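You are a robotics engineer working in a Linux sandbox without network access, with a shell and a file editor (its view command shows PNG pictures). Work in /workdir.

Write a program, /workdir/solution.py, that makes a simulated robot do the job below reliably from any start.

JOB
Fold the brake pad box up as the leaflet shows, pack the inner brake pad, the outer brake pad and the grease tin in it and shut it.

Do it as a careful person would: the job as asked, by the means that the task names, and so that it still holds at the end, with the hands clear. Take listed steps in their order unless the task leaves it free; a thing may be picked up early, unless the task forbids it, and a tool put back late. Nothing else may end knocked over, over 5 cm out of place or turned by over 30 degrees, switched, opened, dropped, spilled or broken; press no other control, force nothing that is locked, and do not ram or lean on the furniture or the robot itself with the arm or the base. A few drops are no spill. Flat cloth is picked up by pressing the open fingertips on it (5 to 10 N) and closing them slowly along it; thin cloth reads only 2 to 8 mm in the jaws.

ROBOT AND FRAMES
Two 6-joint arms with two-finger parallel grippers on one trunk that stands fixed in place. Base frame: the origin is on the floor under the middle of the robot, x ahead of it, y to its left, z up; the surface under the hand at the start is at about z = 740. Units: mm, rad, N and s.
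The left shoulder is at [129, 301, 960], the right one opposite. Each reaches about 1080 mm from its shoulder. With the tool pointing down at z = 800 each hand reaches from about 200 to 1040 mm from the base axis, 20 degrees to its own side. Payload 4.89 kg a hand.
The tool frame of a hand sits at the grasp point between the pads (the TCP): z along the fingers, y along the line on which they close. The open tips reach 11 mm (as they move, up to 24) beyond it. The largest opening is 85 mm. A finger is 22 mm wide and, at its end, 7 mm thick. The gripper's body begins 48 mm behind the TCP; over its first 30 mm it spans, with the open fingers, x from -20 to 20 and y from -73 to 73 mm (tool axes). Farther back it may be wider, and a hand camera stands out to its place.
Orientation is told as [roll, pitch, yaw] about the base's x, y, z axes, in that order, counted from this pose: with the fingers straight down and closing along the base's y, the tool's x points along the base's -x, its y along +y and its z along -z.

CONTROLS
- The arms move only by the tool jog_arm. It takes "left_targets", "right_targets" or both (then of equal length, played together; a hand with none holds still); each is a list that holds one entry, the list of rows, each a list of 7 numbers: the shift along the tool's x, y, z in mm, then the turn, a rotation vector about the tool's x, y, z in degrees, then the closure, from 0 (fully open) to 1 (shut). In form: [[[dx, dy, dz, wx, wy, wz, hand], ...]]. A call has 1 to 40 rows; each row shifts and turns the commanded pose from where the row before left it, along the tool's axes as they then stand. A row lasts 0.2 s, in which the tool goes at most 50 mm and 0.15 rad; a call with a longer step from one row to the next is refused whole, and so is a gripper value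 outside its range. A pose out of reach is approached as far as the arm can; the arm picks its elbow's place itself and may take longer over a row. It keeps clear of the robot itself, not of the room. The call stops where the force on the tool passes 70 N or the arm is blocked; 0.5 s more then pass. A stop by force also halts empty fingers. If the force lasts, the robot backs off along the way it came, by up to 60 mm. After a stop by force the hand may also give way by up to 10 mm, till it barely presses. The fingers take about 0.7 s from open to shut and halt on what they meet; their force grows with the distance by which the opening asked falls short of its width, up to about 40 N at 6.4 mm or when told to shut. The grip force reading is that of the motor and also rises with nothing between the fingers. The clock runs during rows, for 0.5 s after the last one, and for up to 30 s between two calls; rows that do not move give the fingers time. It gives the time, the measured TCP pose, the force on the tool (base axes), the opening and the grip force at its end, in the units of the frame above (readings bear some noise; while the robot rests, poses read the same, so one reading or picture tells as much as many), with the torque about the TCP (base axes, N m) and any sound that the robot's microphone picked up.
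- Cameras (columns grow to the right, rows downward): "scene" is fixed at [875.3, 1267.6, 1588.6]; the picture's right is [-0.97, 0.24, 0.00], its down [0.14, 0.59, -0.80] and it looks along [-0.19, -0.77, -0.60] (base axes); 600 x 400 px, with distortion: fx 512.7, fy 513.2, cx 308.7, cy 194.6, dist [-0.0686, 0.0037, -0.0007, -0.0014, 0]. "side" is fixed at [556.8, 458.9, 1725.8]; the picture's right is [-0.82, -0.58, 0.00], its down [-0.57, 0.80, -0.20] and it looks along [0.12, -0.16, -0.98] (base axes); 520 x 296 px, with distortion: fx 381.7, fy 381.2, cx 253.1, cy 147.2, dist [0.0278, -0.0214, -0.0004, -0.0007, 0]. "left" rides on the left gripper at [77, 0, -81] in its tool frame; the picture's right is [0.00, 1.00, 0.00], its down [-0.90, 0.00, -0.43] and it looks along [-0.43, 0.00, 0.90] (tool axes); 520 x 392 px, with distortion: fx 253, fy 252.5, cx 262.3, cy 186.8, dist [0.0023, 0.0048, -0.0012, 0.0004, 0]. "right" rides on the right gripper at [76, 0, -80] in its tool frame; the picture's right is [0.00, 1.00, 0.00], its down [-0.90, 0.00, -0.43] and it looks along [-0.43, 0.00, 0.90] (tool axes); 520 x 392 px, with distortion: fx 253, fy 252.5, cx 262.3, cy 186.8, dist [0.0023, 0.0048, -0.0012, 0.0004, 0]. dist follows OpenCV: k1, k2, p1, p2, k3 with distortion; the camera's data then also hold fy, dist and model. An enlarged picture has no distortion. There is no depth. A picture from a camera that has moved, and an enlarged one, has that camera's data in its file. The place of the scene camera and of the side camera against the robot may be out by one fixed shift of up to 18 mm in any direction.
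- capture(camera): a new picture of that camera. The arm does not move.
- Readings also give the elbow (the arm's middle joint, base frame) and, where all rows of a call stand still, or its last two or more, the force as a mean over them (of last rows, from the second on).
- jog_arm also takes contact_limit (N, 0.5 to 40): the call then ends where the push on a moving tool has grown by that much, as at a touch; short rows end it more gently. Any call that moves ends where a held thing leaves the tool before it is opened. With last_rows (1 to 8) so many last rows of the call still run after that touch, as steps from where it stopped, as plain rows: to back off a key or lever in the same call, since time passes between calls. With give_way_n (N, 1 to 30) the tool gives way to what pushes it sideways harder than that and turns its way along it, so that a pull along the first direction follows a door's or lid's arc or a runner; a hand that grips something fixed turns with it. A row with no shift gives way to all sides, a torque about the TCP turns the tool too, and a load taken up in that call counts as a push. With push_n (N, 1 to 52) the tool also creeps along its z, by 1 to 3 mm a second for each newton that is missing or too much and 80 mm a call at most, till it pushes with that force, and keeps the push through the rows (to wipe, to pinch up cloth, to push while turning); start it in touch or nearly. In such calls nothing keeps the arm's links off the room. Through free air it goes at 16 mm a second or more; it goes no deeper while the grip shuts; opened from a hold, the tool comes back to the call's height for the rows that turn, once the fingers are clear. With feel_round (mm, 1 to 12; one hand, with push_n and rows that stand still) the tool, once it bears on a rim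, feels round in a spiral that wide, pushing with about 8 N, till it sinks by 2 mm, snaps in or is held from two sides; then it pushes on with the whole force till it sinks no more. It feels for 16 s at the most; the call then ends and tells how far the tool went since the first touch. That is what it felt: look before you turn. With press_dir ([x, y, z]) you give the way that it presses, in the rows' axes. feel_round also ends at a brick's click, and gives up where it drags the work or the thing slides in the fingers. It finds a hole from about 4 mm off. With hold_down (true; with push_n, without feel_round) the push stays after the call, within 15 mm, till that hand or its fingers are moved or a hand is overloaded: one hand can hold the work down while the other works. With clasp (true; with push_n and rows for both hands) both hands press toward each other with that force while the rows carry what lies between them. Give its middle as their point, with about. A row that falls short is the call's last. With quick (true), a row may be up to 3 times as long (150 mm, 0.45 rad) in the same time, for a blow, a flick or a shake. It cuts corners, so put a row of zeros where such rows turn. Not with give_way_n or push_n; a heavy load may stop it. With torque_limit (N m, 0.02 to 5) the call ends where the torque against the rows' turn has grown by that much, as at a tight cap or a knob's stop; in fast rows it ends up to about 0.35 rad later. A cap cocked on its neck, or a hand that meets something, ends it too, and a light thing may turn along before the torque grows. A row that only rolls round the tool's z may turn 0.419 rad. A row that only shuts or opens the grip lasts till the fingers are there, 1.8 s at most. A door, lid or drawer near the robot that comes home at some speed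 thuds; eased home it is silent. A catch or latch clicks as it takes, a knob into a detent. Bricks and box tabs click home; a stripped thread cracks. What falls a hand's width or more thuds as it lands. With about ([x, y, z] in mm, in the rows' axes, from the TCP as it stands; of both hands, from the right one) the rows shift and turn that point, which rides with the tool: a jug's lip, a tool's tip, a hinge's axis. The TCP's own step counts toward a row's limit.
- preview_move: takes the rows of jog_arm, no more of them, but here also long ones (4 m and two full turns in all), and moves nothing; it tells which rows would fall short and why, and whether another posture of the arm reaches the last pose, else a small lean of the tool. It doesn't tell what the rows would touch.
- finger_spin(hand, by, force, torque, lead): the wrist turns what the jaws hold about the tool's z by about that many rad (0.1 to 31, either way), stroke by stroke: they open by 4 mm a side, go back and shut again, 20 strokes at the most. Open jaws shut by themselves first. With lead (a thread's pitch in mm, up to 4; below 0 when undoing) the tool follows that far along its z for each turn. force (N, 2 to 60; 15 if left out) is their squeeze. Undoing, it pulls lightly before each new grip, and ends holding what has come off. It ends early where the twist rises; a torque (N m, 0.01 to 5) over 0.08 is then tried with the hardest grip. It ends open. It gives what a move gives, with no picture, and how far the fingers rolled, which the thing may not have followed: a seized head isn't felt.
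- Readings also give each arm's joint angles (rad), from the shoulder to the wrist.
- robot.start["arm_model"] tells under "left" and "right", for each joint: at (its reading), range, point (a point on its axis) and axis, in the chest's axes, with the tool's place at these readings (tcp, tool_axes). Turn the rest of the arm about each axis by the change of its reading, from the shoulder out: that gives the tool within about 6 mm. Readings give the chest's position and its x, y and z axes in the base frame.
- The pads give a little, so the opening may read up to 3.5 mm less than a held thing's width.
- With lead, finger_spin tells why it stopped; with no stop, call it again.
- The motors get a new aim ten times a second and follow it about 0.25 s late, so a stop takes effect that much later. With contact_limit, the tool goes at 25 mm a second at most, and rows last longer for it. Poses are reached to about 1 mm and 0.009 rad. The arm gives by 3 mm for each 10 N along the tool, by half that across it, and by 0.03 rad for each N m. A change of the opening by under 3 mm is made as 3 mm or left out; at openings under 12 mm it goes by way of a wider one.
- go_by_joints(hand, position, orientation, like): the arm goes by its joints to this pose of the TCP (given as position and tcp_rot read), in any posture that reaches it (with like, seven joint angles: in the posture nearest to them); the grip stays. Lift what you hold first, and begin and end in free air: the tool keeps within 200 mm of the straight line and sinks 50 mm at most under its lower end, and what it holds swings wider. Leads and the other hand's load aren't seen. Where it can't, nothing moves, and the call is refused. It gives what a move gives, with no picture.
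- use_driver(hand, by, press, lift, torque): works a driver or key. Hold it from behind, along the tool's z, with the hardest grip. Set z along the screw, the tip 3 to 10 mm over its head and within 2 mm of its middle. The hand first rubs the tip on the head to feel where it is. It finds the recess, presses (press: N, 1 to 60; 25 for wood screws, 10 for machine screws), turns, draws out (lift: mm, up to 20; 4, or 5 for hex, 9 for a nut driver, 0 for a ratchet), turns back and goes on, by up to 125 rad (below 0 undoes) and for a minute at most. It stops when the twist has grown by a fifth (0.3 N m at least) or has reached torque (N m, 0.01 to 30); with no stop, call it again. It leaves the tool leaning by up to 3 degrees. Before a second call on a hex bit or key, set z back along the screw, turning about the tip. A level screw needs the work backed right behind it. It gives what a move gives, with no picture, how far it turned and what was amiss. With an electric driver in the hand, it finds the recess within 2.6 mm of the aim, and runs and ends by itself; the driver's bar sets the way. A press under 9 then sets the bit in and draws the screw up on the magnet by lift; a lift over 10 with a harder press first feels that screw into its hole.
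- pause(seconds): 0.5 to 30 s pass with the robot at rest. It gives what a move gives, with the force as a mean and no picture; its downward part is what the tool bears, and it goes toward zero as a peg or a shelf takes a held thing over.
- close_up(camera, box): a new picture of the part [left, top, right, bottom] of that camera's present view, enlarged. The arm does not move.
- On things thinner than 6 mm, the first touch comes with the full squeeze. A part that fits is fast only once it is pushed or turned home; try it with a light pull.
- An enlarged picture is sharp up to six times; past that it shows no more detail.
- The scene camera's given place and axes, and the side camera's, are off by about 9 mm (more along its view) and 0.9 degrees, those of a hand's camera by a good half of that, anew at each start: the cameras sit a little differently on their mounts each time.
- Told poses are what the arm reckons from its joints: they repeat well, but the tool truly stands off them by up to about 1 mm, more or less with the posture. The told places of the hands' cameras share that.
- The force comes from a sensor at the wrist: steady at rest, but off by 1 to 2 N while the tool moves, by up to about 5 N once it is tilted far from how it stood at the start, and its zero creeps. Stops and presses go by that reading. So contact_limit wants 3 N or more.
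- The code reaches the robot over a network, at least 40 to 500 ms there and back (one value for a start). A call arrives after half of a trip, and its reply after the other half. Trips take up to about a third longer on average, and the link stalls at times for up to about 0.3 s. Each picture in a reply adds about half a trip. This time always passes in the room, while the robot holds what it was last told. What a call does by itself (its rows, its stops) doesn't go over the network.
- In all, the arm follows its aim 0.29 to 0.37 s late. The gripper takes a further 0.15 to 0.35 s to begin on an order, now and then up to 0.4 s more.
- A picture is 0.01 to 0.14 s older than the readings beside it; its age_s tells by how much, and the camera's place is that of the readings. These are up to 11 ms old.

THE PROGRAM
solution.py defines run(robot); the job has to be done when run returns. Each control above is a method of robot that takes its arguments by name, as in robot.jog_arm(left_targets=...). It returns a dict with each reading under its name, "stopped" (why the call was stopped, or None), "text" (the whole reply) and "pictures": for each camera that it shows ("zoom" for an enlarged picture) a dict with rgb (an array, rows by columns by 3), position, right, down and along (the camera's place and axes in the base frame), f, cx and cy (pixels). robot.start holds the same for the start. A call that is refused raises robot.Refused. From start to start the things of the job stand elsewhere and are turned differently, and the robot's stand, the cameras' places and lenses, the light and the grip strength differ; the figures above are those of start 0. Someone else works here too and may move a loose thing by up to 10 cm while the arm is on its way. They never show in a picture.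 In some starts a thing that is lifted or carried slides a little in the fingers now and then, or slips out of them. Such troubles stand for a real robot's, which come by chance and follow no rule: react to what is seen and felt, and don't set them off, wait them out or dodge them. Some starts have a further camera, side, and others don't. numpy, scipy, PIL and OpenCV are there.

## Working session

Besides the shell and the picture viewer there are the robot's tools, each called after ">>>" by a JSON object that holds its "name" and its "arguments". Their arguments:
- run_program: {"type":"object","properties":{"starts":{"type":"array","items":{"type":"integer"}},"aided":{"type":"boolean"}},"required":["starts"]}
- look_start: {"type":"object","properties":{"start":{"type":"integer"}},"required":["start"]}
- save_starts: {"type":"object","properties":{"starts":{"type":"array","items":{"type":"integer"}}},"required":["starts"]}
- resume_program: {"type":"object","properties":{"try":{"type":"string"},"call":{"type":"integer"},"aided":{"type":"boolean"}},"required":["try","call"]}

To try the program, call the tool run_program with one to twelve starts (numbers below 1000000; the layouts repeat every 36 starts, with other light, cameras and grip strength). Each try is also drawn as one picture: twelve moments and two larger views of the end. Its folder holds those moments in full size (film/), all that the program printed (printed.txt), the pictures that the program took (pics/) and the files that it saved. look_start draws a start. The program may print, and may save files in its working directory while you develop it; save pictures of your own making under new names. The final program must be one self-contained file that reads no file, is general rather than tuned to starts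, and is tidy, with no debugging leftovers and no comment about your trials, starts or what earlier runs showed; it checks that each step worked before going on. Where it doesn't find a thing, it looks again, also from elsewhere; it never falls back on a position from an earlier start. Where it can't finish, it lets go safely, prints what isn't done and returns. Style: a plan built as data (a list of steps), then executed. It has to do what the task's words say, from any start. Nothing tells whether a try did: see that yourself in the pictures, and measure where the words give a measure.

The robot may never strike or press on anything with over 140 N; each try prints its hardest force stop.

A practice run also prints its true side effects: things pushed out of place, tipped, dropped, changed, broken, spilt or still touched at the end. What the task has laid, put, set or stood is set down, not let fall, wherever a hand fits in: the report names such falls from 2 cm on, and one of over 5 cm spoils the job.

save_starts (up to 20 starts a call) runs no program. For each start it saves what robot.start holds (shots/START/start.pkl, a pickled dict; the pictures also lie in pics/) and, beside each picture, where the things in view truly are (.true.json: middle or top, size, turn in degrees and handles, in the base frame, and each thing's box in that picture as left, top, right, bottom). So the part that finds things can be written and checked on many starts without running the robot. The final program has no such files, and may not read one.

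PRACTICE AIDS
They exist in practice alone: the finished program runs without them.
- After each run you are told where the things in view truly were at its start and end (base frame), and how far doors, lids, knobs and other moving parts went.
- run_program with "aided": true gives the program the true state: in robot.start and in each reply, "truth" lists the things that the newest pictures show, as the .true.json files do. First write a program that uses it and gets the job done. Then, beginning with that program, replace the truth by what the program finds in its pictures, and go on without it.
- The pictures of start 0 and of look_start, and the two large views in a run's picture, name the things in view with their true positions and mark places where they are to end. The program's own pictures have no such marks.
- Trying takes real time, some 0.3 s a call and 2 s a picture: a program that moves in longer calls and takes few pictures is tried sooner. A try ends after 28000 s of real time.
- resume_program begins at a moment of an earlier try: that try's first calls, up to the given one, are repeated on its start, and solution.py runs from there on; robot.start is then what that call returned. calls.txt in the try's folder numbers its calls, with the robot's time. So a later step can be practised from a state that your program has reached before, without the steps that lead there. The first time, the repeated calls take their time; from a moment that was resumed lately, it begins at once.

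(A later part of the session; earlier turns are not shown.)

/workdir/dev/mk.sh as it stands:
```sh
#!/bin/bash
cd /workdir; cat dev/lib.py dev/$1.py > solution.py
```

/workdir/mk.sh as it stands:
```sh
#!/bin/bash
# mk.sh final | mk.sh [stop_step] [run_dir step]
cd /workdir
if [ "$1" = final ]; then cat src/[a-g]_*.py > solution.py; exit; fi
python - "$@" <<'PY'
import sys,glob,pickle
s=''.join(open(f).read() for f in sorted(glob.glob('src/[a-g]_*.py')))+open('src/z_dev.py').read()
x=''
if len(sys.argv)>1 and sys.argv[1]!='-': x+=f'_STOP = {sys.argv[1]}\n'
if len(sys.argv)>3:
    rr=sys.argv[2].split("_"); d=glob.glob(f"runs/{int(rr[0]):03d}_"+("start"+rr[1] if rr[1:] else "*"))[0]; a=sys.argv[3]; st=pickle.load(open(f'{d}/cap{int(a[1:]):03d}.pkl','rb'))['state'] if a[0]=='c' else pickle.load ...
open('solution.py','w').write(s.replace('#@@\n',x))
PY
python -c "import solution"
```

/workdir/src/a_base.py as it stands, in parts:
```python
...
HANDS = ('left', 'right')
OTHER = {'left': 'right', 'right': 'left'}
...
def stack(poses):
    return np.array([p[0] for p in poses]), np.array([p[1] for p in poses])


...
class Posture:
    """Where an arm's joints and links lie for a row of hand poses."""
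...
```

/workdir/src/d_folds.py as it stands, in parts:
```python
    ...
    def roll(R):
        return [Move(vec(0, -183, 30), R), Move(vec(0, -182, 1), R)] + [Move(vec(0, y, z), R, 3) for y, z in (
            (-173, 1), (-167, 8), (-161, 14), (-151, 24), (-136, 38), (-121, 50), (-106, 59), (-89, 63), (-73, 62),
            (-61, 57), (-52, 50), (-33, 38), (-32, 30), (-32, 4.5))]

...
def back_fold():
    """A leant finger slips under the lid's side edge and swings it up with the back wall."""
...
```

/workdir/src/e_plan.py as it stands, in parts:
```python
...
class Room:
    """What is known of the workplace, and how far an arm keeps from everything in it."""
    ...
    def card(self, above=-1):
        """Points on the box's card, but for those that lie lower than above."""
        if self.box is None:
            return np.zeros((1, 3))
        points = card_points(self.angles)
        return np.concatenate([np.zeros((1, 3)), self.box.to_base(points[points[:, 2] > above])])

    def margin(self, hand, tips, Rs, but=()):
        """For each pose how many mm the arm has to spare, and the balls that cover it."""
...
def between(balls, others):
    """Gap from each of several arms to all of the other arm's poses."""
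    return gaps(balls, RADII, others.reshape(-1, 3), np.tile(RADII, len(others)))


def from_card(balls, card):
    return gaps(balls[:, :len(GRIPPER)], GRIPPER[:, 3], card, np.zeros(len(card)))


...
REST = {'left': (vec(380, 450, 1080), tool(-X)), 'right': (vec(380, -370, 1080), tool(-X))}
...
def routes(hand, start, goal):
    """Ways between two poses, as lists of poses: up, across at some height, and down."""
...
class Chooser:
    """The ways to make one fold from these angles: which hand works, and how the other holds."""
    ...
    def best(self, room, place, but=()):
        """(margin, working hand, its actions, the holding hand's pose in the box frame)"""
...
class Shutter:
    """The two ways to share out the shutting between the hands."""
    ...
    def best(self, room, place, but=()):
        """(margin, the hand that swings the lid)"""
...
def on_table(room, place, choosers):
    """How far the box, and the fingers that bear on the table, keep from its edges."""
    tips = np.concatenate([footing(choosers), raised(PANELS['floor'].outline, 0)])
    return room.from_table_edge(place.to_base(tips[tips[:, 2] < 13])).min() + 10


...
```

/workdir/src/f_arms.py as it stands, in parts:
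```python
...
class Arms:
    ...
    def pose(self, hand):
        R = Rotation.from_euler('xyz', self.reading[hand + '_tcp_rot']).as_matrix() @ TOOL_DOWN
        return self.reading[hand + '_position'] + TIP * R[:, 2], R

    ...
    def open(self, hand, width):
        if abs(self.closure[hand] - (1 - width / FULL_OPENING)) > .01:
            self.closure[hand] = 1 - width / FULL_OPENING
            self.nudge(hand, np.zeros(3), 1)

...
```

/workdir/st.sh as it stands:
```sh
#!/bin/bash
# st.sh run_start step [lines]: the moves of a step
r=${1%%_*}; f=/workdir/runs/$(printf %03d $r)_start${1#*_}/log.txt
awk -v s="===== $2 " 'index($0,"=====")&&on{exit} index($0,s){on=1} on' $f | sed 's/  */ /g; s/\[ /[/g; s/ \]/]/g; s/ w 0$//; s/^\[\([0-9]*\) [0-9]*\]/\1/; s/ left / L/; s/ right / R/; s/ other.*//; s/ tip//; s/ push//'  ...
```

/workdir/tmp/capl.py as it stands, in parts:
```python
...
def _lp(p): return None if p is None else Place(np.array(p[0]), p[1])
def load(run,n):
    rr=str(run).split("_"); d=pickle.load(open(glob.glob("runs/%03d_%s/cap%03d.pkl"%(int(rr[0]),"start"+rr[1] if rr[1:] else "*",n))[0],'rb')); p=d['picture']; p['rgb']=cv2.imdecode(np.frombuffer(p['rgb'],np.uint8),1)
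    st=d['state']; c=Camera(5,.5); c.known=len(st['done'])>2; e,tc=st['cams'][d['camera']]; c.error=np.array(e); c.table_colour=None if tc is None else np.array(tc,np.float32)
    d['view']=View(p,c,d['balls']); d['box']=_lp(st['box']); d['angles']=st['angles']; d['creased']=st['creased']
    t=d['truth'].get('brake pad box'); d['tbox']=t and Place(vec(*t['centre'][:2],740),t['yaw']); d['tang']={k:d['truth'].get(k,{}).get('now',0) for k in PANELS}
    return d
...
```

```bash
cd /workdir; cat src/c_see.py
```

```text
# ---------------------------------------------------------------- pictures

def sample(image, uv):
    """Image values at pixel places of any shape; 0 off the picture."""
    flat = uv.reshape(-1, 2).astype(np.float32)
    rows = np.resize(flat, (len(flat) // 1024 + 1, 1024, 2))
    values = cv2.remap(image.astype(np.float32, copy=False), rows, None, cv2.INTER_LINEAR)
    return values.ravel()[:len(flat)].reshape(uv.shape[:-1])


class Camera:
    """What is learnt about one camera: how it sits on its mount (shift, turn), and its table colour."""

    def __init__(self, shift, turn):
        self.error, self.spread = np.zeros(6), np.repeat([shift, turn], 3)
        self.table_colour, self.known = None, False


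class View:
    """A picture with its camera. warmth is 0 on the table, about 0.4 on greys and 0.75 on card."""

    def __init__(self, picture, camera, arms):
        self.picture, self.camera = picture, camera
        self.told_axes = np.column_stack([picture['right'], picture['down'], picture['along']])
        self.seen = np.ones(picture['rgb'].shape[:2], np.float32)
        for balls in arms:
            self.hide(balls)
        log = np.log(cv2.GaussianBlur(picture['rgb'].astype(np.float32) + 4, (0, 0), .7))
        cool = cv2.blur(log[..., 0] - log[..., 2], (5, 5))
        shown = (self.seen > 0) & (log[..., 1] > np.percentile(log[..., 1], 75) - 1)
        colour = np.median(log[shown & (cool < np.percentile(cool[shown], 4) + .17)], 0)
        if camera.table_colour is None or colour[0] - colour[2] < camera.table_colour[0] - camera.table_colour[2] + .12:
            camera.table_colour = colour
        log -= camera.table_colour
        self.warmth = log[..., 0] - log[..., 2]
        self.green = log[..., 1] - (log[..., 0] + log[..., 2]) / 2
        self.light = log.mean(2)
        self.table = (self.warmth < .22) & (self.light > -1.3)

    @property
    def position(self):
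        return self.picture['position'] + self.told_axes @ self.camera.error[:3]

    def local(self, points):
        return (points - self.position) @ (self.told_axes @ spin(self.camera.error[3:]))

    def hide(self, balls):
        for ball, local, radius in zip(balls, self.local(balls), RADII):
            if local[2] > max(60, radius + 20) and np.hypot(*local[:2]) < 1.5 * local[2]:
                size = self.picture['f'] * (radius + 4) * np.linalg.norm(local) / local[2] ** 2
                cv2.circle(self.seen, tuple(int(u) for u in self.project(ball)), int(size), 0, -1)

    def project(self, points):
        """Pixel places of points; those behind or far beside the camera land off the picture."""
        p, local = self.picture, self.local(points)
        depth = np.maximum(local[..., 2], 1e-3)
        x, y = np.clip(local[..., 0] / depth, -4, 4), np.clip(local[..., 1] / depth, -4, 4)
        k1, k2, p1, p2, k3 = p['dist'] if p.get('dist') is not None else np.zeros(5)
        r2 = np.minimum(x * x + y * y, 2)
        gain = 1 + r2 * (k1 + r2 * (k2 + r2 * k3))
        x, y = x * gain + 2 * p1 * x * y + p2 * (r2 + 2 * x * x), y * gain + p1 * (r2 + 2 * y * y) + 2 * p2 * x * y
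        return np.stack([p['f'] * x + p['cx'], p.get('fy', p['f']) * y + p['cy']], -1)

    def mask(self, slabs, grow=0):
        """The pixels that convex slabs cover, each given by its corners."""
        mask = np.zeros(self.seen.shape, np.uint8)
        for corners in slabs:
            cv2.fillConvexPoly(mask, cv2.convexHull(np.round(self.project(corners) * 8).astype(np.int32)), 1, shift=3)
        return cv2.dilate(mask, np.ones((2 * grow + 1,) * 2, np.uint8)) if grow else mask

    def evidence(self, solid):
        """+1 where the picture has the solid's colour, -1 on what it may lie on, else 0."""
        card = (self.warmth > .57) & (self.warmth < .95) & (self.light > -1.4)
        if solid is BOX:
            return (card * 1. - self.table) * self.seen
        if solid is PAD:
            like = (self.warmth > .2) & (self.warmth < .57) & (self.light < -.15)
        else:
            like = (self.warmth > .9) | (self.warmth > .4) & (self.light > .25) & (self.green < .035)
        return np.where(like, 1., -1. * (card | self.table)) * self.seen

    def shadows(self, slabs, place):
        """The outlines that slabs cover on the level of a place, in its frame."""
        rays = [corners - self.position for corners in slabs]
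        feet = [self.position + ray * (place.origin[2] - self.position[2]) / ray[:, 2:] for ray in rays]
        return [cv2.convexHull(place.to_local(points)[:, :2].astype(np.float32))[:, 0] for points in feet]


def match_shape(layers, outlines, height, middle, half, cell, yaws, count=1, ring=30):
    """The places near middle where flat outlines best cover evidence, as (place, score up to 1).

    layers are pairs of a view and an image that is +1 on the thing and -1 around it.
    """
    n = round((max(np.linalg.norm(outline, axis=1).max() for outline in outlines) + ring) / cell) + 1
    steps = cell * np.arange(-(half // cell) - n, half // cell + n + 1)
    grid = middle + raised(np.stack(np.meshgrid(steps, steps), -1), 0)
    found = np.clip(sum(sample(image, view.project(grid + height * Z)) for view, image in layers), -1, 1)
    brush = cv2.getStructuringElement(cv2.MORPH_ELLIPSE, (2 * round(ring / cell) + 1,) * 2)
    scores = []
    for yaw in yaws:
        shape = np.zeros((2 * n + 1,) * 2, np.uint8)
        for outline in outlines:
            corners = Place(np.zeros(3), yaw).to_base(raised(outline, 0))[:, :2] / cell + n
            cv2.fillPoly(shape, [np.round(corners * 16).astype(np.int32)], 1, shift=4)
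        around = cv2.dilate(shape, brush) - shape
        template = (shape / shape.sum() - around / around.sum()).astype(np.float32) / 2
        scores.append(cv2.matchTemplate(found, template, cv2.TM_CCORR))
    which, best, matches = np.argmax(scores, 0), np.max(scores, 0), []
    for _ in range(count):
        _, score, _, (col, row) = cv2.minMaxLoc(best)
        matches.append((Place(grid[row + n, col + n], float(yaws[which[row, col]])), score))
        cv2.circle(best, (col, row), round(42 / cell), -1, -1)
    return matches


def outline_edges(view, place, angles, reach):
    """Where the box's outline against the table lies in the view, up to reach pixels off.

    Gives which rim points were found, on which face, with their normals and pixel places,
    and how many should have been found.
    """
    uv = view.project(np.concatenate(placed(RIMS, place, angles)))
    along = uv[:, 2] - uv[:, 0]
    normal = along[:, ::-1] * (1, -1) / (np.linalg.norm(along, axis=1, keepdims=True) + 1e-9)
    index, normal = np.tile(np.arange(len(uv)), 2), np.concatenate([normal, -normal])
    face = np.argmax((uv[index, :2] * normal[:, None]).sum(-1), 1)
    steps = np.arange(-reach - 3, reach + 3.1, .5)
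    lines = uv[index, face][:, None] + steps[:, None] * normal[:, None]
    covered = sample(view.mask(placed(BOX, place, angles)), lines[:, (steps >= 2) & (steps <= 4)])
    keep = (covered.max(1) < .5) & (sample(view.seen, lines[:, abs(steps) <= 3]).min(1) > .99)
    keep &= np.tile(np.linalg.norm(along, axis=1) > .3 * np.median(np.linalg.norm(along, axis=1)), 2)
    index, face, normal, lines = index[keep], face[keep], normal[keep], lines[keep]
    warmth, rows = sample(view.warmth, lines), np.arange(len(lines))
    table = sample(view.table * view.seen, lines) > .5
    due = table[:, 2 * reach + 12] | (sample(view.evidence(BOX), lines[:, 2 * reach + 12]) > .5)
    drop = (warmth[:, 4:-8] - warmth[:, 8:-4]) * (warmth[:, :-12] > .55) * table[:, 12:]
    at = np.argmax(drop, 1)
    window = warmth[rows[:, None], at[:, None] + np.arange(13)]
    share = (window - window[:, -1:]) / np.maximum(window[:, :1] - window[:, -1:], .1)
    pixels = lines[rows, at] + normal * (np.clip(share, 0, 1).sum(1, keepdims=True) - .5) / 2
    found = drop[rows, at] > .14
    return index[found], face[found], normal[found], pixels[found], (due | found).sum()


Sighting = namedtuple('Sighting', 'place angles share')


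def fit_outline(views, place, angles, loose=(), cameras=(), reaches=(12, 5, 3)):
    """Fit the place, the loose creases and the cameras' errors to the outline in the views."""
    sure = cameras or views[0].camera.known
    spread = np.concatenate([[60, 60, 30, .05 if sure else 4], np.full(len(loose), 4.)]
                            + [camera.spread / 2 for camera in cameras])
    x = np.concatenate([np.zeros(4 + len(loose))] + [camera.error for camera in cameras])

    def state(x):
        for i, camera in enumerate(cameras):
            camera.error = x[4 + len(loose) + 6 * i:][:6]
        return (Place(place.origin + x[[0, 1, 3]], place.yaw + x[2]),
                {**angles, **{name: angles[name] + d for name, d in zip(loose, x[4:])}})

    def misfit(x):
        points = np.concatenate(placed(RIMS, *state(x)))
        return np.concatenate([((view.project(points[index, face]) - pixels) * normal).sum(1)
                               for view, (index, face, normal, pixels, _) in zip(views, edges)] + [x / spread])

    for reach in reaches:
        edges = [outline_edges(view, *state(x), reach) for view in views]
        x = least_squares(misfit, x, loss='soft_l1', f_scale=reach / 8, x_scale=spread, ftol=1e-4, max_nfev=15).x
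    close = abs(misfit(x)[:-len(x)]) < 1.5
    return Sighting(place.moved(*x[:3]), state(x)[1], close.sum() / max(sum(edge[-1] for edge in edges), 60))


def guess_angles(view, place, expected, names):
    """Angles of these creases at which the box best covers what looks like card; unseen ones stay as expected."""
    evidence, angles, brush = view.evidence(BOX), dict(expected), np.ones((5, 5), np.uint8)
    table = cv2.erode((evidence < 0).astype(np.uint8), brush)
    doubt = (view.picture['f'] / np.linalg.norm(view.position - place.origin)) ** 2

    def score(name, angle):
        covered = view.mask(placed(BOX, place, {**angles, name: angle}))
        return (np.sum((evidence > 0) & (cv2.dilate(covered, brush) > 0)) - np.sum((table & covered) > 0)
                - doubt * (abs(angle - expected[name]) + 60 * (angle != expected[name])))
    for name in names:
        tried = range(-60 if 'ear' in name else 0, 121, 10)
        angles[name] = max([expected[name], *tried], key=lambda angle: score(name, angle))
    return angles


def sight_box(view, place, guesses, loose=(), unsure=()):
    """The box near this place, starting from each guess of its crease angles.

    The loose creases may be a few degrees off these, the unsure ones anywhere.
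    """
    def places(angles):
        yield place
        outlines = view.shadows(placed(BOX, place, angles), place)
        yield match_shape([(view, view.evidence(BOX))], outlines, 0, place.origin, 140, 4,
                          place.yaw + np.arange(-45, 46, 3))[0][0]
    best = Sighting(place, guesses[0], 0)
    for angles in guesses:
        for start in places(angles):
            rough = fit_outline([view], start, angles, reaches=(12, 5)).place
            found = fit_outline([view], rough, guess_angles(view, rough, angles, unsure), loose, reaches=(7, 4, 3))
            best = max(best, found, key=lambda sighting: sighting.share)
            if best.share > .85:
                return best
    return best


def find_blank(views):
    return match_shape([(view, view.evidence(BOX) - .5 * view.seen * (view.warmth < .55)) for view in views],
                       [panel.outline for panel in PANELS.values()], CARD, vec(700, 100, TABLE_Z), 560, 8,
                       range(0, 360, 4))[0]


TABLE_HALF = vec(465, 352)


def find_table(views, blank):
    layers = [(view, np.where(view.table & (view.light > -.7), 1., -.5) * view.seen
               * (1 - view.mask(placed(BOX, blank, FLAT), 2))) for view in views]
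    outline = TABLE_HALF * np.array([(-1, -1), (1, -1), (1, 1), (-1, 1)])
    rough = match_shape(layers, [outline], 0, blank.origin, 400, 12, range(0, 180, 3), ring=48)[0][0]
    return match_shape(layers, [outline], 0, rough.origin, 40, 4, rough.yaw + np.arange(-3, 3.1, .5))[0]


LEAFLET_HALF, LEAFLET_HEIGHT, LEAFLET_RIDGE, LEAFLET_DEPTH = 210, 265, 134, 193
LEAFLET_CORNERS = np.array([(x, y, z) for x in (-LEAFLET_HALF, LEAFLET_HALF)
                            for y, z in ((0, 0), (LEAFLET_RIDGE, LEAFLET_HEIGHT), (LEAFLET_DEPTH, 0))], float)


def find_leaflet(view, table):
    """The standing leaflet, a bright grey-white sheet; its frame has y from its foot to the back."""
    white = np.where((view.warmth > .2) & (view.warmth < .6), np.clip(view.light, -.2, 1), -.2)
    slope, tall = unit(vec(0, LEAFLET_RIDGE, LEAFLET_HEIGHT)), np.hypot(LEAFLET_RIDGE, LEAFLET_HEIGHT)
    points, along = rim(both_halves([(LEAFLET_HALF, 0), (LEAFLET_HALF, tall)]), 45)
    inward = along[:, ::-1] * (-1, 1)

    def scores(places, band, blur):
        image = cv2.GaussianBlur((white * view.seen).astype(np.float32), (0, 0), blur)
        weight = cv2.GaussianBlur(view.seen, (0, 0), blur)
        local = np.stack([(points + k * band * inward) @ np.array([X, slope]) for k in (1, -1)])
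        uv = view.project(np.array([place.to_base(local) for place in places]))
        seen = sample(weight, uv)
        value = sample(image, uv) / np.maximum(seen, .3)
        return (np.clip(value[:, 0] - value[:, 1], -.3, .3) * (seen.min(1) > .3)).mean(1)

    places = [Place(table.to_base(vec(x, y, 0)), table.yaw + turn)
              for x, y in itertools.product(*[np.arange(-half, half, 25) for half in TABLE_HALF])
              for turn in (0, 90, 180, 270)]
    places = [place for place in places if place.to_local(view.position)[1] < 0]
    best = places[np.argmax(scores(places, 28, 4))]
    for step, band, blur in ((10, 16, 2.5), (4, 9, 1.2)):
        places = [best.moved(i * step, j * step, k * step / 4) for i, j, k in itertools.product(range(-3, 4), repeat=3)]
        found = scores(places, band, blur)
        best = places[np.argmax(found)]
    return best, found.max()


def spot_things(view, solid, middle, half, ignored):
    """Rough places of pads or tins within half of middle; ignored are slabs that hold none."""
    evidence = view.evidence(solid) * (1 - view.mask(ignored, 2))
    outlines = [corners[:len(corners) // 2, :2] for corners in solid.values()]
    matches = match_shape([(view, evidence)], outlines, THING_HEIGHT * .6, middle, half, 3,
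                          range(0, 180, 10) if solid is PAD else [0], count=4, ring=18)
    return [place for place, score in matches if score > .58]


def sight_thing(view, solid, place):
    """The exact place of a pad or tin that is within about 15 mm of this one, and its score."""
    layers = [(view, view.evidence(solid))]
    for half, turns in ((18, np.arange(-16, 17, 4)), (4, np.arange(-4, 4.1, 1))):
        outlines = view.shadows(placed(solid, place), place)
        place, score = match_shape(layers, outlines, 0, place.origin, half, 1,
                                   place.yaw + (turns if solid is PAD else np.zeros(1)), ring=7)[0]
    return place, score


def inked(image):
    """The lettering in an image, cropped to its extent and brought to one size and contrast."""
    word = cv2.morphologyEx((image > .45).astype(np.uint8), cv2.MORPH_CLOSE, np.ones((5, 15), np.uint8))
    stats = cv2.connectedComponentsWithStats(word)[2][1:]
    if not len(stats):
        return np.zeros((16, 80))
    x, y, width, height, _ = stats[np.argmax(stats[:, 4])]
    ink = cv2.GaussianBlur(cv2.resize(image[y:y + height, x:x + width].astype(np.float32), (80, 16)), (0, 0), 1.2)
    return (ink - ink.mean()) / (ink.std() + 1e-6)


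def read_label(view, place):
    """Which pad this is, by the word on its lining, and by how much that word fits better."""
    grid = raised(np.stack(np.meshgrid(np.arange(-38, 38, .25), np.arange(15, -15, -.25)), -1), THING_HEIGHT)
    face = sample(view.picture['rgb'].mean(2), view.project(place.to_base(grid)))
    ground = np.median(face)
    ink = inked((face - ground) / max(np.percentile(face, 99) - ground, 1))
    fits = {}
    for name in (INNER, OUTER):
        letters = [cv2.putText(np.zeros((70, 70), np.uint8), letter, (8, 58), cv2.FONT_HERSHEY_SIMPLEX, 2, 1, 9)
                   for letter in name[:5].upper()]
        word = inked(np.hstack([np.pad(letter[:, letter.any(0)], ((0, 0), (3, 3))) for letter in letters]))
        fits[name] = max((ink * word).mean(), (ink[::-1, ::-1] * word).mean())
    return max(fits, key=fits.get), abs(fits[INNER] - fits[OUTER])
```

```bash
cd /workdir; cat x.sh; cat tmp/xlib.py 2>/dev/null | head -60; ./mk.sh; ./x.sh <<'EOF'
import pickle,glob
for s in (6,10,7):
  d=f'runs/070_start{s}'
  for k in (2,7,12,13,16):
    st=pickle.load(open(f'{d}/state{k:02d}.pkl','rb'))
    room=Room(); room.box,room.table,room.leaflet=[_lp(st[n]) for n in ('box','table','leaflet')]; room.angles=st['angles']
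    S=Shutter(); out=[]
    for hand in HANDS:
        a, swinger = room.margin(hand, *room.box.pose(S.swing), ())
        b, tucker = room.margin(OTHER[hand], *room.box.pose(S.tuck), ())
        out.append((hand,round(a.min()),round(b.min()),round(between(swinger,tucker).min()+5)))
    print(s,k,room.box.origin[:2].round(),round(room.box.yaw),out,round(on_table(room,room.box,[S])))
EOF
```

```text
#!/bin/bash
# run stdin with the sources and the capture helpers
cd /workdir; cat src/[a-g]_*.py tmp/capl.py - > tmp/x$$.py; python tmp/x$$.py "$@"; rm tmp/x$$.py
6 2 [ 501. -102.] 279 [('left', 31, 71, 32), ('right', -2, 78, -16)] 123
6 7 [ 513. -104.] 278 [('left', -1, 78, 30), ('right', 0, 78, -21)] 127
6 12 [ 518. -107.] 277 [('left', -18, 78, 29), ('right', 2, 78, -20)] 130
6 13 [ 519. -107.] 277 [('left', -21, 78, 29), ('right', 3, 78, -19)] 131
6 16 [ 519. -105.] 276 [('left', -20, 78, 28), ('right', 4, 78, -18)] 129
10 2 [600. -97.] 99 [('left', 73, -9, -47), ('right', 66, 20, 25)] 114
10 7 [607. -93.] 98 [('left', 73, -5, -37), ('right', 73, 7, 23)] 111
10 12 [616. -95.] 98 [('left', 78, -6, -37), ('right', 78, -11, 23)] 113
10 13 [619. -94.] 98 [('left', 78, -7, -36), ('right', 78, -16, 23)] 112
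10 16 [617. -98.] 97 [('left', 78, -5, -35), ('right', 78, -21, 22)] 117
7 2 [604. 166.] 132 [('left', 78, -233, -46), ('right', 78, 78, 32)] 131
7 7 [601. 164.] 131 [('left', 78, -225, -43), ('right', 78, 78, 32)] 129
7 12 [609. 165.] 131 [('left', 78, -239, -42), ('right', 78, 78, 32)] 134
7 13 [612. 162.] 131 [('left', 78, -238, -41), ('right', 78, 78, 32)] 138
7 16 [611. 167.] 131 [('left', 78, -244, -40), ('right', 78, 78, 32)] 134
```

```bash
cd /workdir; W=220 ./st.sh 70_6 16 75; cat tmp/dry.py; cat tmp/two.sh
```

```text
404 ===== 16 shut the lid and tuck in its flap
408 see share 0.97 moved 0.8 box [518.2 -104.4] 276.1 err [-0.7 -0.8] 0.1 | fw=89/89 wt=90/88 iw=90/91 bw=29/33 lid=25/18 flap=56/52 ls=95/91? lfe=90/90? lbe=87/86? lw=98/94 rs=94/91 rfe=90/90 rbe=89/86 rw=96/94
408 work_place Place(origin=array([498.2, -84.4, 740.]), yaw=np.float64(276.1465161607728)) cpu 0.1
408 slide ['left'] 15 [518.2 -104.4] 276 -> [494.2 -80.4] 276
409 L14 [-0. -10.1 78.1] aim [-1.2 -10.8 78.5] [0.7 -0.3 -0.4]
410 L3 [-0.6 -11.3 78.1] aim [-1.2 -10.8 78.5] [1. -0. 0.]
411 L7 [-1.3 -11.5 28.6] aim [-1.2 -10.8 28.5] [-0.4 -0.1 -0.3]
412 L2 [-1.2 -11.6 22.1] aim [-1.2 -10.8 20.5] [0.7 0.9 -4.9]
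413 L2 [-1.1 -11.6 22.] aim [-1.2 -10.8 15.3] [2.9 3.1 -16.2]
414 L6 [-24.3 -29.8 22.] aim [-27.6 -32.1 15.3] [-7.4 -4. -12.9]
415 L1 [-24.3 -29.9 22.] aim [-27.6 -32.1 14.3] [-6.7 -2.5 -15.7]
416 L3 [-24.3 -29.9 22.2] aim [-23.6 -29.5 21.3] [-0.3 1. -2.4]
417 L5 [-24. -30.1 81.] aim [-23.6 -29.5 81.3] [0. 0.3 0.7]
420 see share 0.94 moved 27.7 box [518.5 -103.1] 276.2 err [-1.8 0.7] 0.2 | fw=89/89 wt=90/88 iw=90/91 bw=29/33 lid=25/18 flap=56/52 ls=95/91 lfe=90/90 lbe=87/86 lw=98/94 rs=94/91? rfe=90/90? rbe=89/86? rw=96/94
420 work_place Place(origin=array([498.5, -83.1, 740.]), yaw=np.float64(276.1915259965382)) cpu 0.1
420 slide ['left'] 15 [518.5 -103.1] 276 -> [494.5 -79.1] 276
422 L24 [-1.8 -8.6 78.2] aim [-1.2 -10.8 78.5] [-0.4 -0.1 0.3]
423 L3 [-1.2 -10.3 77.8] aim [-1.2 -10.8 78.5] [0.2 -0.2 -0.1]
424 L7 [-1.2 -10.1 27.5] aim [-1.2 -10.8 28.5] [-0.1 0.1 0.]
425 L2 [-0.8 -10.2 21.7] aim [-1.2 -10.8 20.5] [-0.1 0.4 -4.1]
426 L2 [0.6 -8.7 21.3] aim [-1.2 -10.8 14.9] [-2.2 -1. -14.4]
427 L6 [-24. -28.4 21.9] aim [-27.6 -32.1 14.9] [-7.1 -5.6 -14.3]
428 L3 [-23.2 -27.5 22.1] aim [-23.7 -28.2 21.7] [-0.6 0.3 -4.6]
429 L5 [-23.4 -27.7 81.] aim [-23.7 -28.2 81.7] [-0.6 0.2 0.1]
432 see share 0.97 moved 5.1 box [501.9 -86.] 275.9 err [-0.9 1.] -0.1 | fw=89/89 wt=90/88 iw=90/91 bw=29/32 lid=25/17 flap=56/52 ls=95/91 lfe=90/90 lbe=87/86 lw=98/94 rs=94/91? rfe=90/90? rbe=89/86? rw=96/94
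432 work_place Place(origin=array([501.9, -86. , 740.]), yaw=np.float64(275.864637776629)) cpu 0.1
435 R6 [0.3 -128.1 60.] aim [0. -128.9 60.3] [-0.1 0.1 0.3]
438 L3 [-0.2 254.6 71.6] aim [0. 255. 72.] [-0.2 -0.1 -0.9]
439 see share 0.95 moved 49.2 box [503.4 -106.3] 259.7 err [1.5 -1.4] -0.3 | fw=89/89 wt=90/88 iw=90/91 bw=29/32? lid=25/12 flap=56/52 ls=95/91 lfe=90/90 lbe=87/86 lw=98/94 rs=94/91 rfe=90/90 rbe=89/86? rw=96/94?
439 TROUBLE the box has been moved ['<module>', 'run', 'run', 'carry_out', 'carry_out', 'shut']
440 R4 [15.7 -128.2 84.4] aim [15.7 -128.4 85.] [0. 0.4 0.2]
441 L3 [-90.6 239.7 85.5] aim [-90.6 239.5 85.] [0.2 0.1 0.5]
444 see share 0.99 moved 1.5 box [504. -105.8] 260.1 err [1. -0.8] 0.1 | fw=89/89? wt=90/88 iw=90/91 bw=22/26 lid=17/13 flap=56/52 ls=95/91 lfe=90/90? lbe=87/86 lw=98/94 rs=94/91 rfe=90/90? rbe=89/86 rw=96/94
446 see share 0.97 moved 0.7 box [504.1 -105.2] 260.0 err [0.3 -0.9] 0.0 | fw=89/89 wt=90/88 iw=90/91 bw=22/26 lid=17/13 flap=56/52 ls=95/91? lfe=90/90? lbe=87/86? lw=98/94 rs=94/91 rfe=90/90 rbe=89/86 rw=96/94
449 L6 [-0.4 -129.2 60.] aim [-0. -128.9 60.3] [0.8 -0.5 -0.2]
452 R3 [0.6 254.6 71.4] aim [-0. 255. 72.] [-0.3 0. -0.3]
453 see share 1.00 moved 2.2 box [502.5 -106.3] 259.9 err [1.7 -2.2] -0.1 | fw=89/89 wt=90/88 iw=90/91 bw=22/26? lid=17/13 flap=56/52 ls=95/91 lfe=90/90 lbe=87/86? lw=98/94 rs=94/91 rfe=90/90 rbe=89/86? rw=96/94
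454 L9 [0.4 -87.2 20.3] aim [0. -86.9 21.2] [-0.2 0.7 -0.5]
456 R69 [1.9 20.1 70.1] aim [-0. 21.1 70.9] [-0.6 -1.3 -0.9]
457 L13 [0.1 -100.7 79.9] aim [0. -100.9 80.3] [-0.2 0.5 0.1]
458 R19 [1.4 15. 57.] aim [-0. 13.4 53.9] [-0.8 -3.5 -10.9]
458 L19 [-0.4 -101.1 49.8] aim [0. -100.9 50.3] [-0.1 -0. 0.7]
459 L6 [0.4 -140.9 68.4] aim [0. -140.9 68.3] [0.7 -0.1 0.2]
460 TROUBLE stopped in row 3 (right hand): the force on the tool changed by as muc ['carry_out', 'carry_out', 'shut', 'go', 'play']
460 why ["stopped in row 3 (right hand): the force on the tool changed by as much as was asked; the commanded pose now lies on the row's line, as far along as the tool got"] gap [64.]
460 Lat [363.4 -82. 808.4] local [0.5 -141.2 68.4] z [0.15, -0.03, -0.99] roll [-38.] slack [274.] [0.4 0.2 0.5]
460 Rat [517.3 -110.2 796.5] local [1.3 15.2 56.5] z [-0.24, 0.05, -0.97] roll [-154.] slack [92.] [0.2 0.7 -4.8]
461 L3 [0.6 -140.9 85.1] aim [0.5 -141.2 85.] [-0.1 -0. 0.1]
462 R4 [1.5 15.2 84.3] aim [1.2 15.3 85.] [-0.7 -0.1 0.2]
465 see share 0.99 moved 2.5 box [500.4 -105.] 259.9 err [0.3 -1.5] -0.1 | fw=89/89? wt=90/88 iw=90/91 bw=85/86 lid=86/84 flap=56/90 ls=95/91 lfe=90/90 lbe=87/89 lw=98/91 rs=94/91? rfe=90/90? rbe=89/89 rw=96/94
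468 see share 0.98 moved 1.3 box [501.6 -105.1] 259.9 err [0.1 -0.4] -0.1 | fw=89/89? wt=90/88 iw=90/91 bw=85/86 lid=86/84 flap=56/90 ls=95/91 lfe=90/90? lbe=87/89 lw=98/91 rs=94/91 rfe=90/90? rbe=89/89 rw=96/94
472 L6 [-0.5 -128.6 60.9] aim [0. -128.9 60.3] [-0.3 0. 0.4]
475 R3 [0.8 255. 72.3] aim [-0. 255. 72.] [0.1 0.6 -0.3]
476 see share 1.00 moved 2.9 box [499.6 -105.8] 259.5 err [1.2 -2.2] -0.5 | fw=89/89 wt=90/88 iw=90/91 bw=85/86? lid=86/84 flap=56/90 ls=95/91 lfe=90/90 lbe=87/89? lw=98/91 rs=94/91 rfe=90/90 rbe=89/89? rw=96/94
477 L9 [-0.2 -86.5 22.] aim [-0. -86.9 21.2] [-1.1 -0.6 0.6]
479 R69 [1.1 20.7 70.2] aim [0. 21.1 70.9] [0.3 0.2 -0.3]
480 L13 [-0. -100.1 80.9] aim [0. -100.9 80.3] [-0.4 0.1 0.4]
481 R19 [1.1 14.1 57.6] aim [-0. 13.4 53.9] [-1.9 -0.9 -9.6]
481 L19 [-0.7 -100.8 50.4] aim [0. -100.9 50.3] [-0.4 -0.6 0.]
482 L6 [-0.6 -140.2 68.4] aim [0. -140.9 68.3] [-0.7 -0.1 0.5]
483 TROUBLE stopped in row 3 (right hand): the force on the tool changed by as muc ['carry_out', 'carry_out', 'shut', 'go', 'play']
483 why ["stopped in row 3 (right hand): the force on the tool changed by as much as was asked; the commanded pose now lies on the row's line, as far along as the tool got"] gap [65.]
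483 Lat [361.7 -79.9 808.2] local [-0.5 -140.3 68.2] z [0.16, -0.04, -0.99] roll [-38.] slack [269.] [0.2 0.5 0.4]
483 Rat [514. -110. 797.3] local [1.5 14.9 57.3] z [-0.24, 0.04, -0.97] roll [-153.] slack [94.] [2.3 -0.7 -4.7]
484 L3 [-0.7 -140.4 85.8] aim [-0.5 -140.3 85.] [-0.1 -0.3 -0.2]
485 R4 [1.3 15.8 83.2] aim [1.5 14.9 85.] [0.2 0.5 0.4]
488 see share 0.99 moved 2.7 box [501.5 -104.7] 259.8 err [-0.2 -0.6] -0.2 | fw=89/89 wt=90/88 iw=90/91 bw=86/86 lid=85/84 flap=56/90 ls=95/91? lfe=90/90? lbe=87/89? lw=98/91 rs=94/91 rfe=90/90 rbe=89/89 rw=96/94
491 see share 0.98 moved 0.8 box [501.8 -104.7] 260.0 err [-0.2 -0.2] 0.0 | fw=89/89? wt=90/88 iw=90/91 bw=86/86 lid=85/84 flap=56/90 ls=95/91 lfe=90/90? lbe=87/89 lw=98/91 rs=94/91 rfe=90/90? rbe=89/89 rw=96/94
495 L6 [-0.3 -128.6 60.7] aim [-0. -128.9 60.3] [-0.8 -0.5 -0.4]
498 R3 [-0.3 254.6 72.3] aim [-0. 255. 72.] [1.1 0.1 -0.6]
499 see share 1.00 moved 3.0 box [500. -105.9] 259.6 err [1.3 -1.8] -0.4 | fw=89/89 wt=90/88 iw=90/91 bw=86/86? lid=85/84 flap=56/90 ls=95/91 lfe=90/90 lbe=87/89? lw=98/91 rs=94/91 rfe=90/90 rbe=89/89? rw=96/94
500 L9 [-0.4 -86.3 21.7] aim [-0. -86.9 21.2] [-1.6 -0.7 -0.2]
502 R69 [0.4 19.9 70.7] aim [-0. 21.1 70.9] [0.9 -0.4 -0.1]
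503 L13 [-0.4 -100.7 80.5] aim [-0. -100.9 80.3] [-0.1 0.3 0.2]
504 R19 [0.5 13.9 57.6] aim [-0. 13.4 53.9] [-1.2 -1.3 -9.7]
import pickle,sys,time,traceback
sys.path.insert(0,'tmp'); from lay import L
np.set_printoptions(suppress=True,precision=0)
S={**pickle.load(open('tmp/scene0.pkl','rb')),**pickle.load(open('tmp/scene1.pkl','rb'))}
class Fake:
    class Refused(Exception): pass
    def __init__(s,st):
        s.start=st; s.r=dict(st,stopped=None); s.t=0; s.calls=0
        s.p={h:(np.array(st[h+'_position']),Rotation.from_euler('xyz',st[h+'_tcp_rot']).as_matrix()@TOOL_DOWN) for h in HANDS}
    def jog_arm(s,contact_limit=None,**kw):
        s.calls+=1; s.t+=.8
        for k,rows in kw.items():
            h=k[:-8]; p,R=s.p[h]; assert len(rows[0])<=40
            for r in rows[0]:
                r=np.array(r); assert np.linalg.norm(r[:3])<=50 and np.linalg.norm(r[3:6])<8.59,r
                p,R=p+R@r[:3],R@spin(r[3:6]); s.t+=max(.2,np.linalg.norm(r[:3])/25*bool(contact_limit))/len(kw)
            s.p[h]=p,R; s.r[h+'_position']=list(p); s.r[h+'_tcp_rot']=Rotation.from_matrix(R@TOOL_DOWN).as_euler('xyz')
            s.r[h+'_grip_width']=max(45,85.2*(1-r[6]))
        return s.r
    def pause(s,seconds): s.t+=seconds; return s.r
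class V:
    def __init__(s,p): s.position=p
class Dry(Job):
    def capture(s,h): s.pics+=1; t,R=s.arms.pose(h); return V(t+R@CAMERA_AT)
    def see_box(s,v,g=()): return 0
    def survey(s):
        b,tb,_,lf=S[s.n]; s.room.box,s.room.table,s.room.leaflet=Place(*b),Place(*tb),Place(*lf)
        for n in SOLIDS: s.room.things[n]=Place(vec(*L[s.n][n]['centre'][:2],740),L[s.n][n]['yaw'])
    def look_at_thing(s,name):
        m=s.room.things[name].origin; s.pics+=2; s.go_look(HANDS,m+raised([66*heading(t)[:2] for t in range(0,360,45)],0),220)
    def press_on(s,hand,pose,force):
        s.approach(hand,(pose[0]+6*Z,pose[1]),above=50); s.pressing.add(hand); s.arms.nudge(hand,-6*Z,4)
    def slide(s,c,places,f):
        s.log.append(f"{'box' if f==15 else 'pad' if f==9 else 'tin'}{''.join(h[0] for h in c)}:{np.linalg.norm(places[-1].origin-places[0].origin):.0f}/{places[-1].yaw-places[0].yaw:.0f}"); Job.slide(s,c,places,f)
Arms.settle=lambda *a,**k: np.zeros(3)
Press=lambda *a: Dwell(a[3])
fit_outline=lambda views,place,angles,**k: Sighting(place,angles,1)
sight_thing=lambda v,s,p:(p,1)
ims=[]; ts=clearing; KO=np.zeros((1,3))
def clearing(room,name,keep_off):
    global KO; KO=keep_off; w=ts(room,name,keep_off); j.log.append(f'{name[0]}>{w[0][0]}{np.linalg.norm(w[1][0]-w[2][0]):.0f}'); return w
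def draw(j):
    r=j.room; im=np.full((450,450,3),255,'u1'); px=lambda P:np.stack([(P[...,0]-150)/2.6,450-(P[...,1]+500)/2.6],-1).round().astype('i4')
    for p in px(KO): cv2.circle(im,tuple(map(int,p)),1,(200,220,255))
    cv2.polylines(im,[px(r.table.to_base(raised(TABLE_HALF*np.array([(-1,-1),(1,-1),(1,1),(-1,1)]),0))),px(r.leaflet.to_base(LEAFLET_CORNERS[[0,2,5,3]]))],True,(255,0,0))
    for p in px(r.card()): cv2.circle(im,tuple(map(int,p)),1,(0,100,200))
    for p in px(r.loose()): cv2.circle(im,tuple(map(int,p)),9,0)
    cv2.putText(im,str(j.n),(5,20),0,.6,0); ims.append(im); cv2.imwrite('tmp/a.png',np.hstack(ims))
for n in ([int(a) for a in sys.argv[2:]] or range(int(sys.argv[1]),36,2)):
    r=Fake(pickle.load(open(f'shots/{n}/start.pkl','rb'))); j=Dry(r); j.n=n; j.log=[]; j.pics=0; t0=time.time()
    for step in PLAN:
        try: j.survey() if step is PLAN[0] else step.do(j)
        except Trouble as e:
            j.log.append(f'FAIL {step.name}: {e} @{[f.name for f in traceback.extract_tb(e.__traceback__)][1:]}'); draw(j); break
        j.done.append(step.name)
        if step is PLAN[1]: j.log.append(f"at {j.room.box.origin[:2]} {j.room.box.yaw:.0f} m{min(c.best(j.room,j.room.box)[0] for c in j.choosers()):.0f}")
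    print(n,*j.log,f'| {r.t:.0f}s {r.calls}c {j.pics}p cpu {time.time()-t0:.0f}',flush=True)
#!/bin/bash
cd /workdir; cat src/[a-$2]_*.py tmp/$1.py > tmp/t.py; export OMP_NUM_THREADS=1; (python tmp/t.py 0 > tmp/o0.txt 2>&1 & python tmp/t.py 1 > tmp/o1.txt 2>&1; wait); grep -hv '^[0-9]' tmp/o0.txt tmp/o1.txt; grep -h '^[0-9]' tmp/o0.txt tmp/o1.txt | sort -s -n -k1,1
```

```bash
cd /workdir; cat tmp/capl.py; W=200 ./st.sh 70_8 12 16; ls runs/070_start8/cap4*; ./x.sh <<'EOF'
import pickle
d=pickle.load(open('runs/070_start8/cap418.pkl','rb')); st=d['state']
room=Room(); room.box,room.table,room.leaflet=[_lp(st[n]) for n in ('box','table','leaflet')]; room.angles=st['angles']; room.things={k:_lp(v) for k,v in st['things'].items()}
m,hand,actions,hold=Chooser(back_fold(),room.angles).best(room,room.box); print(m,hand,actions[0][:2])
goal=room.box.pose(actions[0][:2]); goal=(goal[0]+45*Z,goal[1])
other=Posture(OTHER[hand],*stack([d['poses'][OTHER[hand]]])).balls[0]
for nm,p in (('start',d['poses'][hand]),('goal',goal),('rest',REST[hand])):
    P=Posture(hand,*stack([p])); sp,b=room.margin(hand,*stack([p])); print(nm,p[0].round(),p[1][:,2].round(2),'roll',P.roll.round(),'pan',P.pan.round(),'slack',P.slack.round(),sp.round(),between(b,other[None]).round(),from_card(b,room.card(6)).round())
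print(d['poses'][OTHER[hand]])
for a,b in ((d['poses'][hand],goal),(d['poses'][hand],REST[hand]),(REST[hand],goal)):
  res=[]
  for poses in routes(hand,a,b):
    sp,bl=room.margin(hand,*stack(poses)); res.append((int(sp.min()),int(between(bl,other[None]).min()-10),int(2*from_card(bl,room.card(6)).min())))
  print(sorted(res,key=lambda r:-min(r))[:6])
EOF
```

```text
import pickle,sys,glob,time
np.set_printoptions(suppress=True,precision=1,linewidth=200)
def _lp(p): return None if p is None else Place(np.array(p[0]), p[1])
def load(run,n):
    rr=str(run).split("_"); d=pickle.load(open(glob.glob("runs/%03d_%s/cap%03d.pkl"%(int(rr[0]),"start"+rr[1] if rr[1:] else "*",n))[0],'rb')); p=d['picture']; p['rgb']=cv2.imdecode(np.frombuffer(p['rgb'],np.uint8),1)
    st=d['state']; c=Camera(5,.5); c.known=len(st['done'])>2; e,tc=st['cams'][d['camera']]; c.error=np.array(e); c.table_colour=None if tc is None else np.array(tc,np.float32)
    d['view']=View(p,c,d['balls']); d['box']=_lp(st['box']); d['angles']=st['angles']; d['creased']=st['creased']
    t=d['truth'].get('brake pad box'); d['tbox']=t and Place(vec(*t['centre'][:2],740),t['yaw']); d['tang']={k:d['truth'].get(k,{}).get('now',0) for k in PANELS}
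    return d
def overlay(v,place,angles,scale=1):
    im=cv2.resize(v.picture['rgb'][...,::-1].copy(),None,fx=scale,fy=scale,interpolation=cv2.INTER_CUBIC)
    if place is not None:
      for s in placed(BOX,place,angles):
        cv2.polylines(im,[np.round(((v.project(s[len(s)//2:])+.5)*scale-.5)*8).astype('i4')],True,(0,0,255),1,cv2.LINE_AA,3)
    return im
def classes(v):
    im=np.zeros(v.seen.shape+(3,),'u1'); e=v.evidence(BOX); im[e>0]=(0,160,255); im[e<0]=(200,80,0); im[v.seen==0]=(0,90,0); return im
def sheet(ims,cols,name='tmp/a.png'):
    h,w=max(i.shape[0] for i in ims),max(i.shape[1] for i in ims); ims=[np.pad(i,((0,h-i.shape[0]),(0,w-i.shape[1]),(0,0))) for i in ims]
    ims+= [ims[0]*0]*(-len(ims)%cols); cv2.imwrite(name,np.vstack([np.hstack(ims[i:i+cols]) for i in range(0,len(ims),cols)]))
408 ===== 12 raise the back wall
410 R16 [35. -24.1 60.6] aim [35. -24.2 61.3] [-0.2 0.2 0.8]
411 R3 [33.8 -23.9 61.8] aim [35. -24.2 61.3] [-0.7 0.3 0.9]
412 R7 [34. -24. 10.9] aim [35. -24.2 11.3] [-0.9 0.4 -0.3]
413 R2 [34.1 -23.9 5.1] aim [35. -24.2 3.3] [-0.9 -0.6 -3.9]
414 R2 [34.1 -24. 4.8] aim [35. -24.2 -3.3] [-2.9 -4.7 -17.9]
415 R1 [34.1 -24. 4.8] aim [35. -24.2 -1.6] [-2.7 -4. -13.2]
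416 R1 [34. -24. 4.8] aim [35. -24.2 -2.7] [-2.7 -4.6 -15.3]
418 see share 0.99 moved 1.3 box [571.7 183.1] 169.8 err [0.2 1.] -0.2 | fw=90/89 wt=90/89 iw=90/90 lid=14/14 flap=57/54? ls=93/91 lfe=87/90 lbe=87/87 lw=91/91? rs=94/92 rfe=87/90 rbe=87/87 rw=94/93?
418 TROUBLE the Larm has no free way ['carry_out', '<lambda>', 'crease', 'approach', 'travel', 'follow']
419 R9 [32.4 -23.2 85.3] aim [33. -23.6 85.] [1. -0.5 -0.8]
423 see share 0.99 moved 1.3 box [571.7 184.3] 169.9 err [0.3 -0.2] -0.1 | fw=90/89? wt=90/89 iw=90/90 bw=-0/-0 lid=15/14 flap=57/54 ls=93/91 lfe=87/90? lbe=87/87 lw=91/91 rs=94/92 rfe=87/90? rbe=87/8
425 R16 [35.2 -22.4 59.8] aim [35. -24.2 61.3] [0.4 -0.6 -0.2]
426 R3 [34.8 -24.7 61.2] aim [35. -24.2 61.3] [0.1 -1. 0.]
427 R7 [34.8 -24.2 11.4] aim [35. -24.2 11.3] [0.2 1.1 -0.5]
428 R2 [35.2 -24.9 5.2] aim [35. -24.2 3.3] [-0.9 -1.3 -5.7]
runs/070_start8/cap408.pkl
runs/070_start8/cap418.pkl
runs/070_start8/cap423.pkl
runs/070_start8/cap431.pkl
runs/070_start8/cap436.pkl
runs/070_start8/cap445.pkl
runs/070_start8/cap450.pkl
runs/070_start8/cap458.pkl
runs/070_start8/cap463.pkl
runs/070_start8/cap472.pkl
runs/070_start8/cap477.pkl
25.0 left (array([117. , 200.9,  38.7]), array([[ 0.8,  0. , -0.6],
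       [ 0. , -1. ,  0. ],
       [-0.6,  0. , -0.8]]))
start [663. 208. 941.] [-0.5 -0.5 -0.7] roll [-166.] pan [4.] slack [29.] [29.] [69.] [152.]
goal [422.   5. 824.] [ 0.6 -0.1 -0.8] roll [-29.] pan [-44.] slack [165.] [78.] [36.] [41.]
rest [ 380.  450. 1080.] [-0. -0. -1.] roll [30.] pan [30.] slack [22.] [22.] [195.] [364.]
(array([543.3, 212.2, 744.8]), array([[ 0.2,  1. , -0. ],
       [ 1. , -0.2, -0.2],
       [-0.2, -0. , -1. ]]))
[(28, -21, 82), (28, -21, 82), (28, -21, 82), (-19, -21, 82), (28, -21, 82), (28, -28, 82)]
[(22, 29, 394), (20, 24, 384), (20, 24, 384), (20, 25, 384), (20, 24, 384), (20, 55, 384)]
[(0, 6, 82), (0, 6, 82), (0, -3, 82), (0, -19, 82), (-20, 5, 82), (-20, 5, 82)]
```

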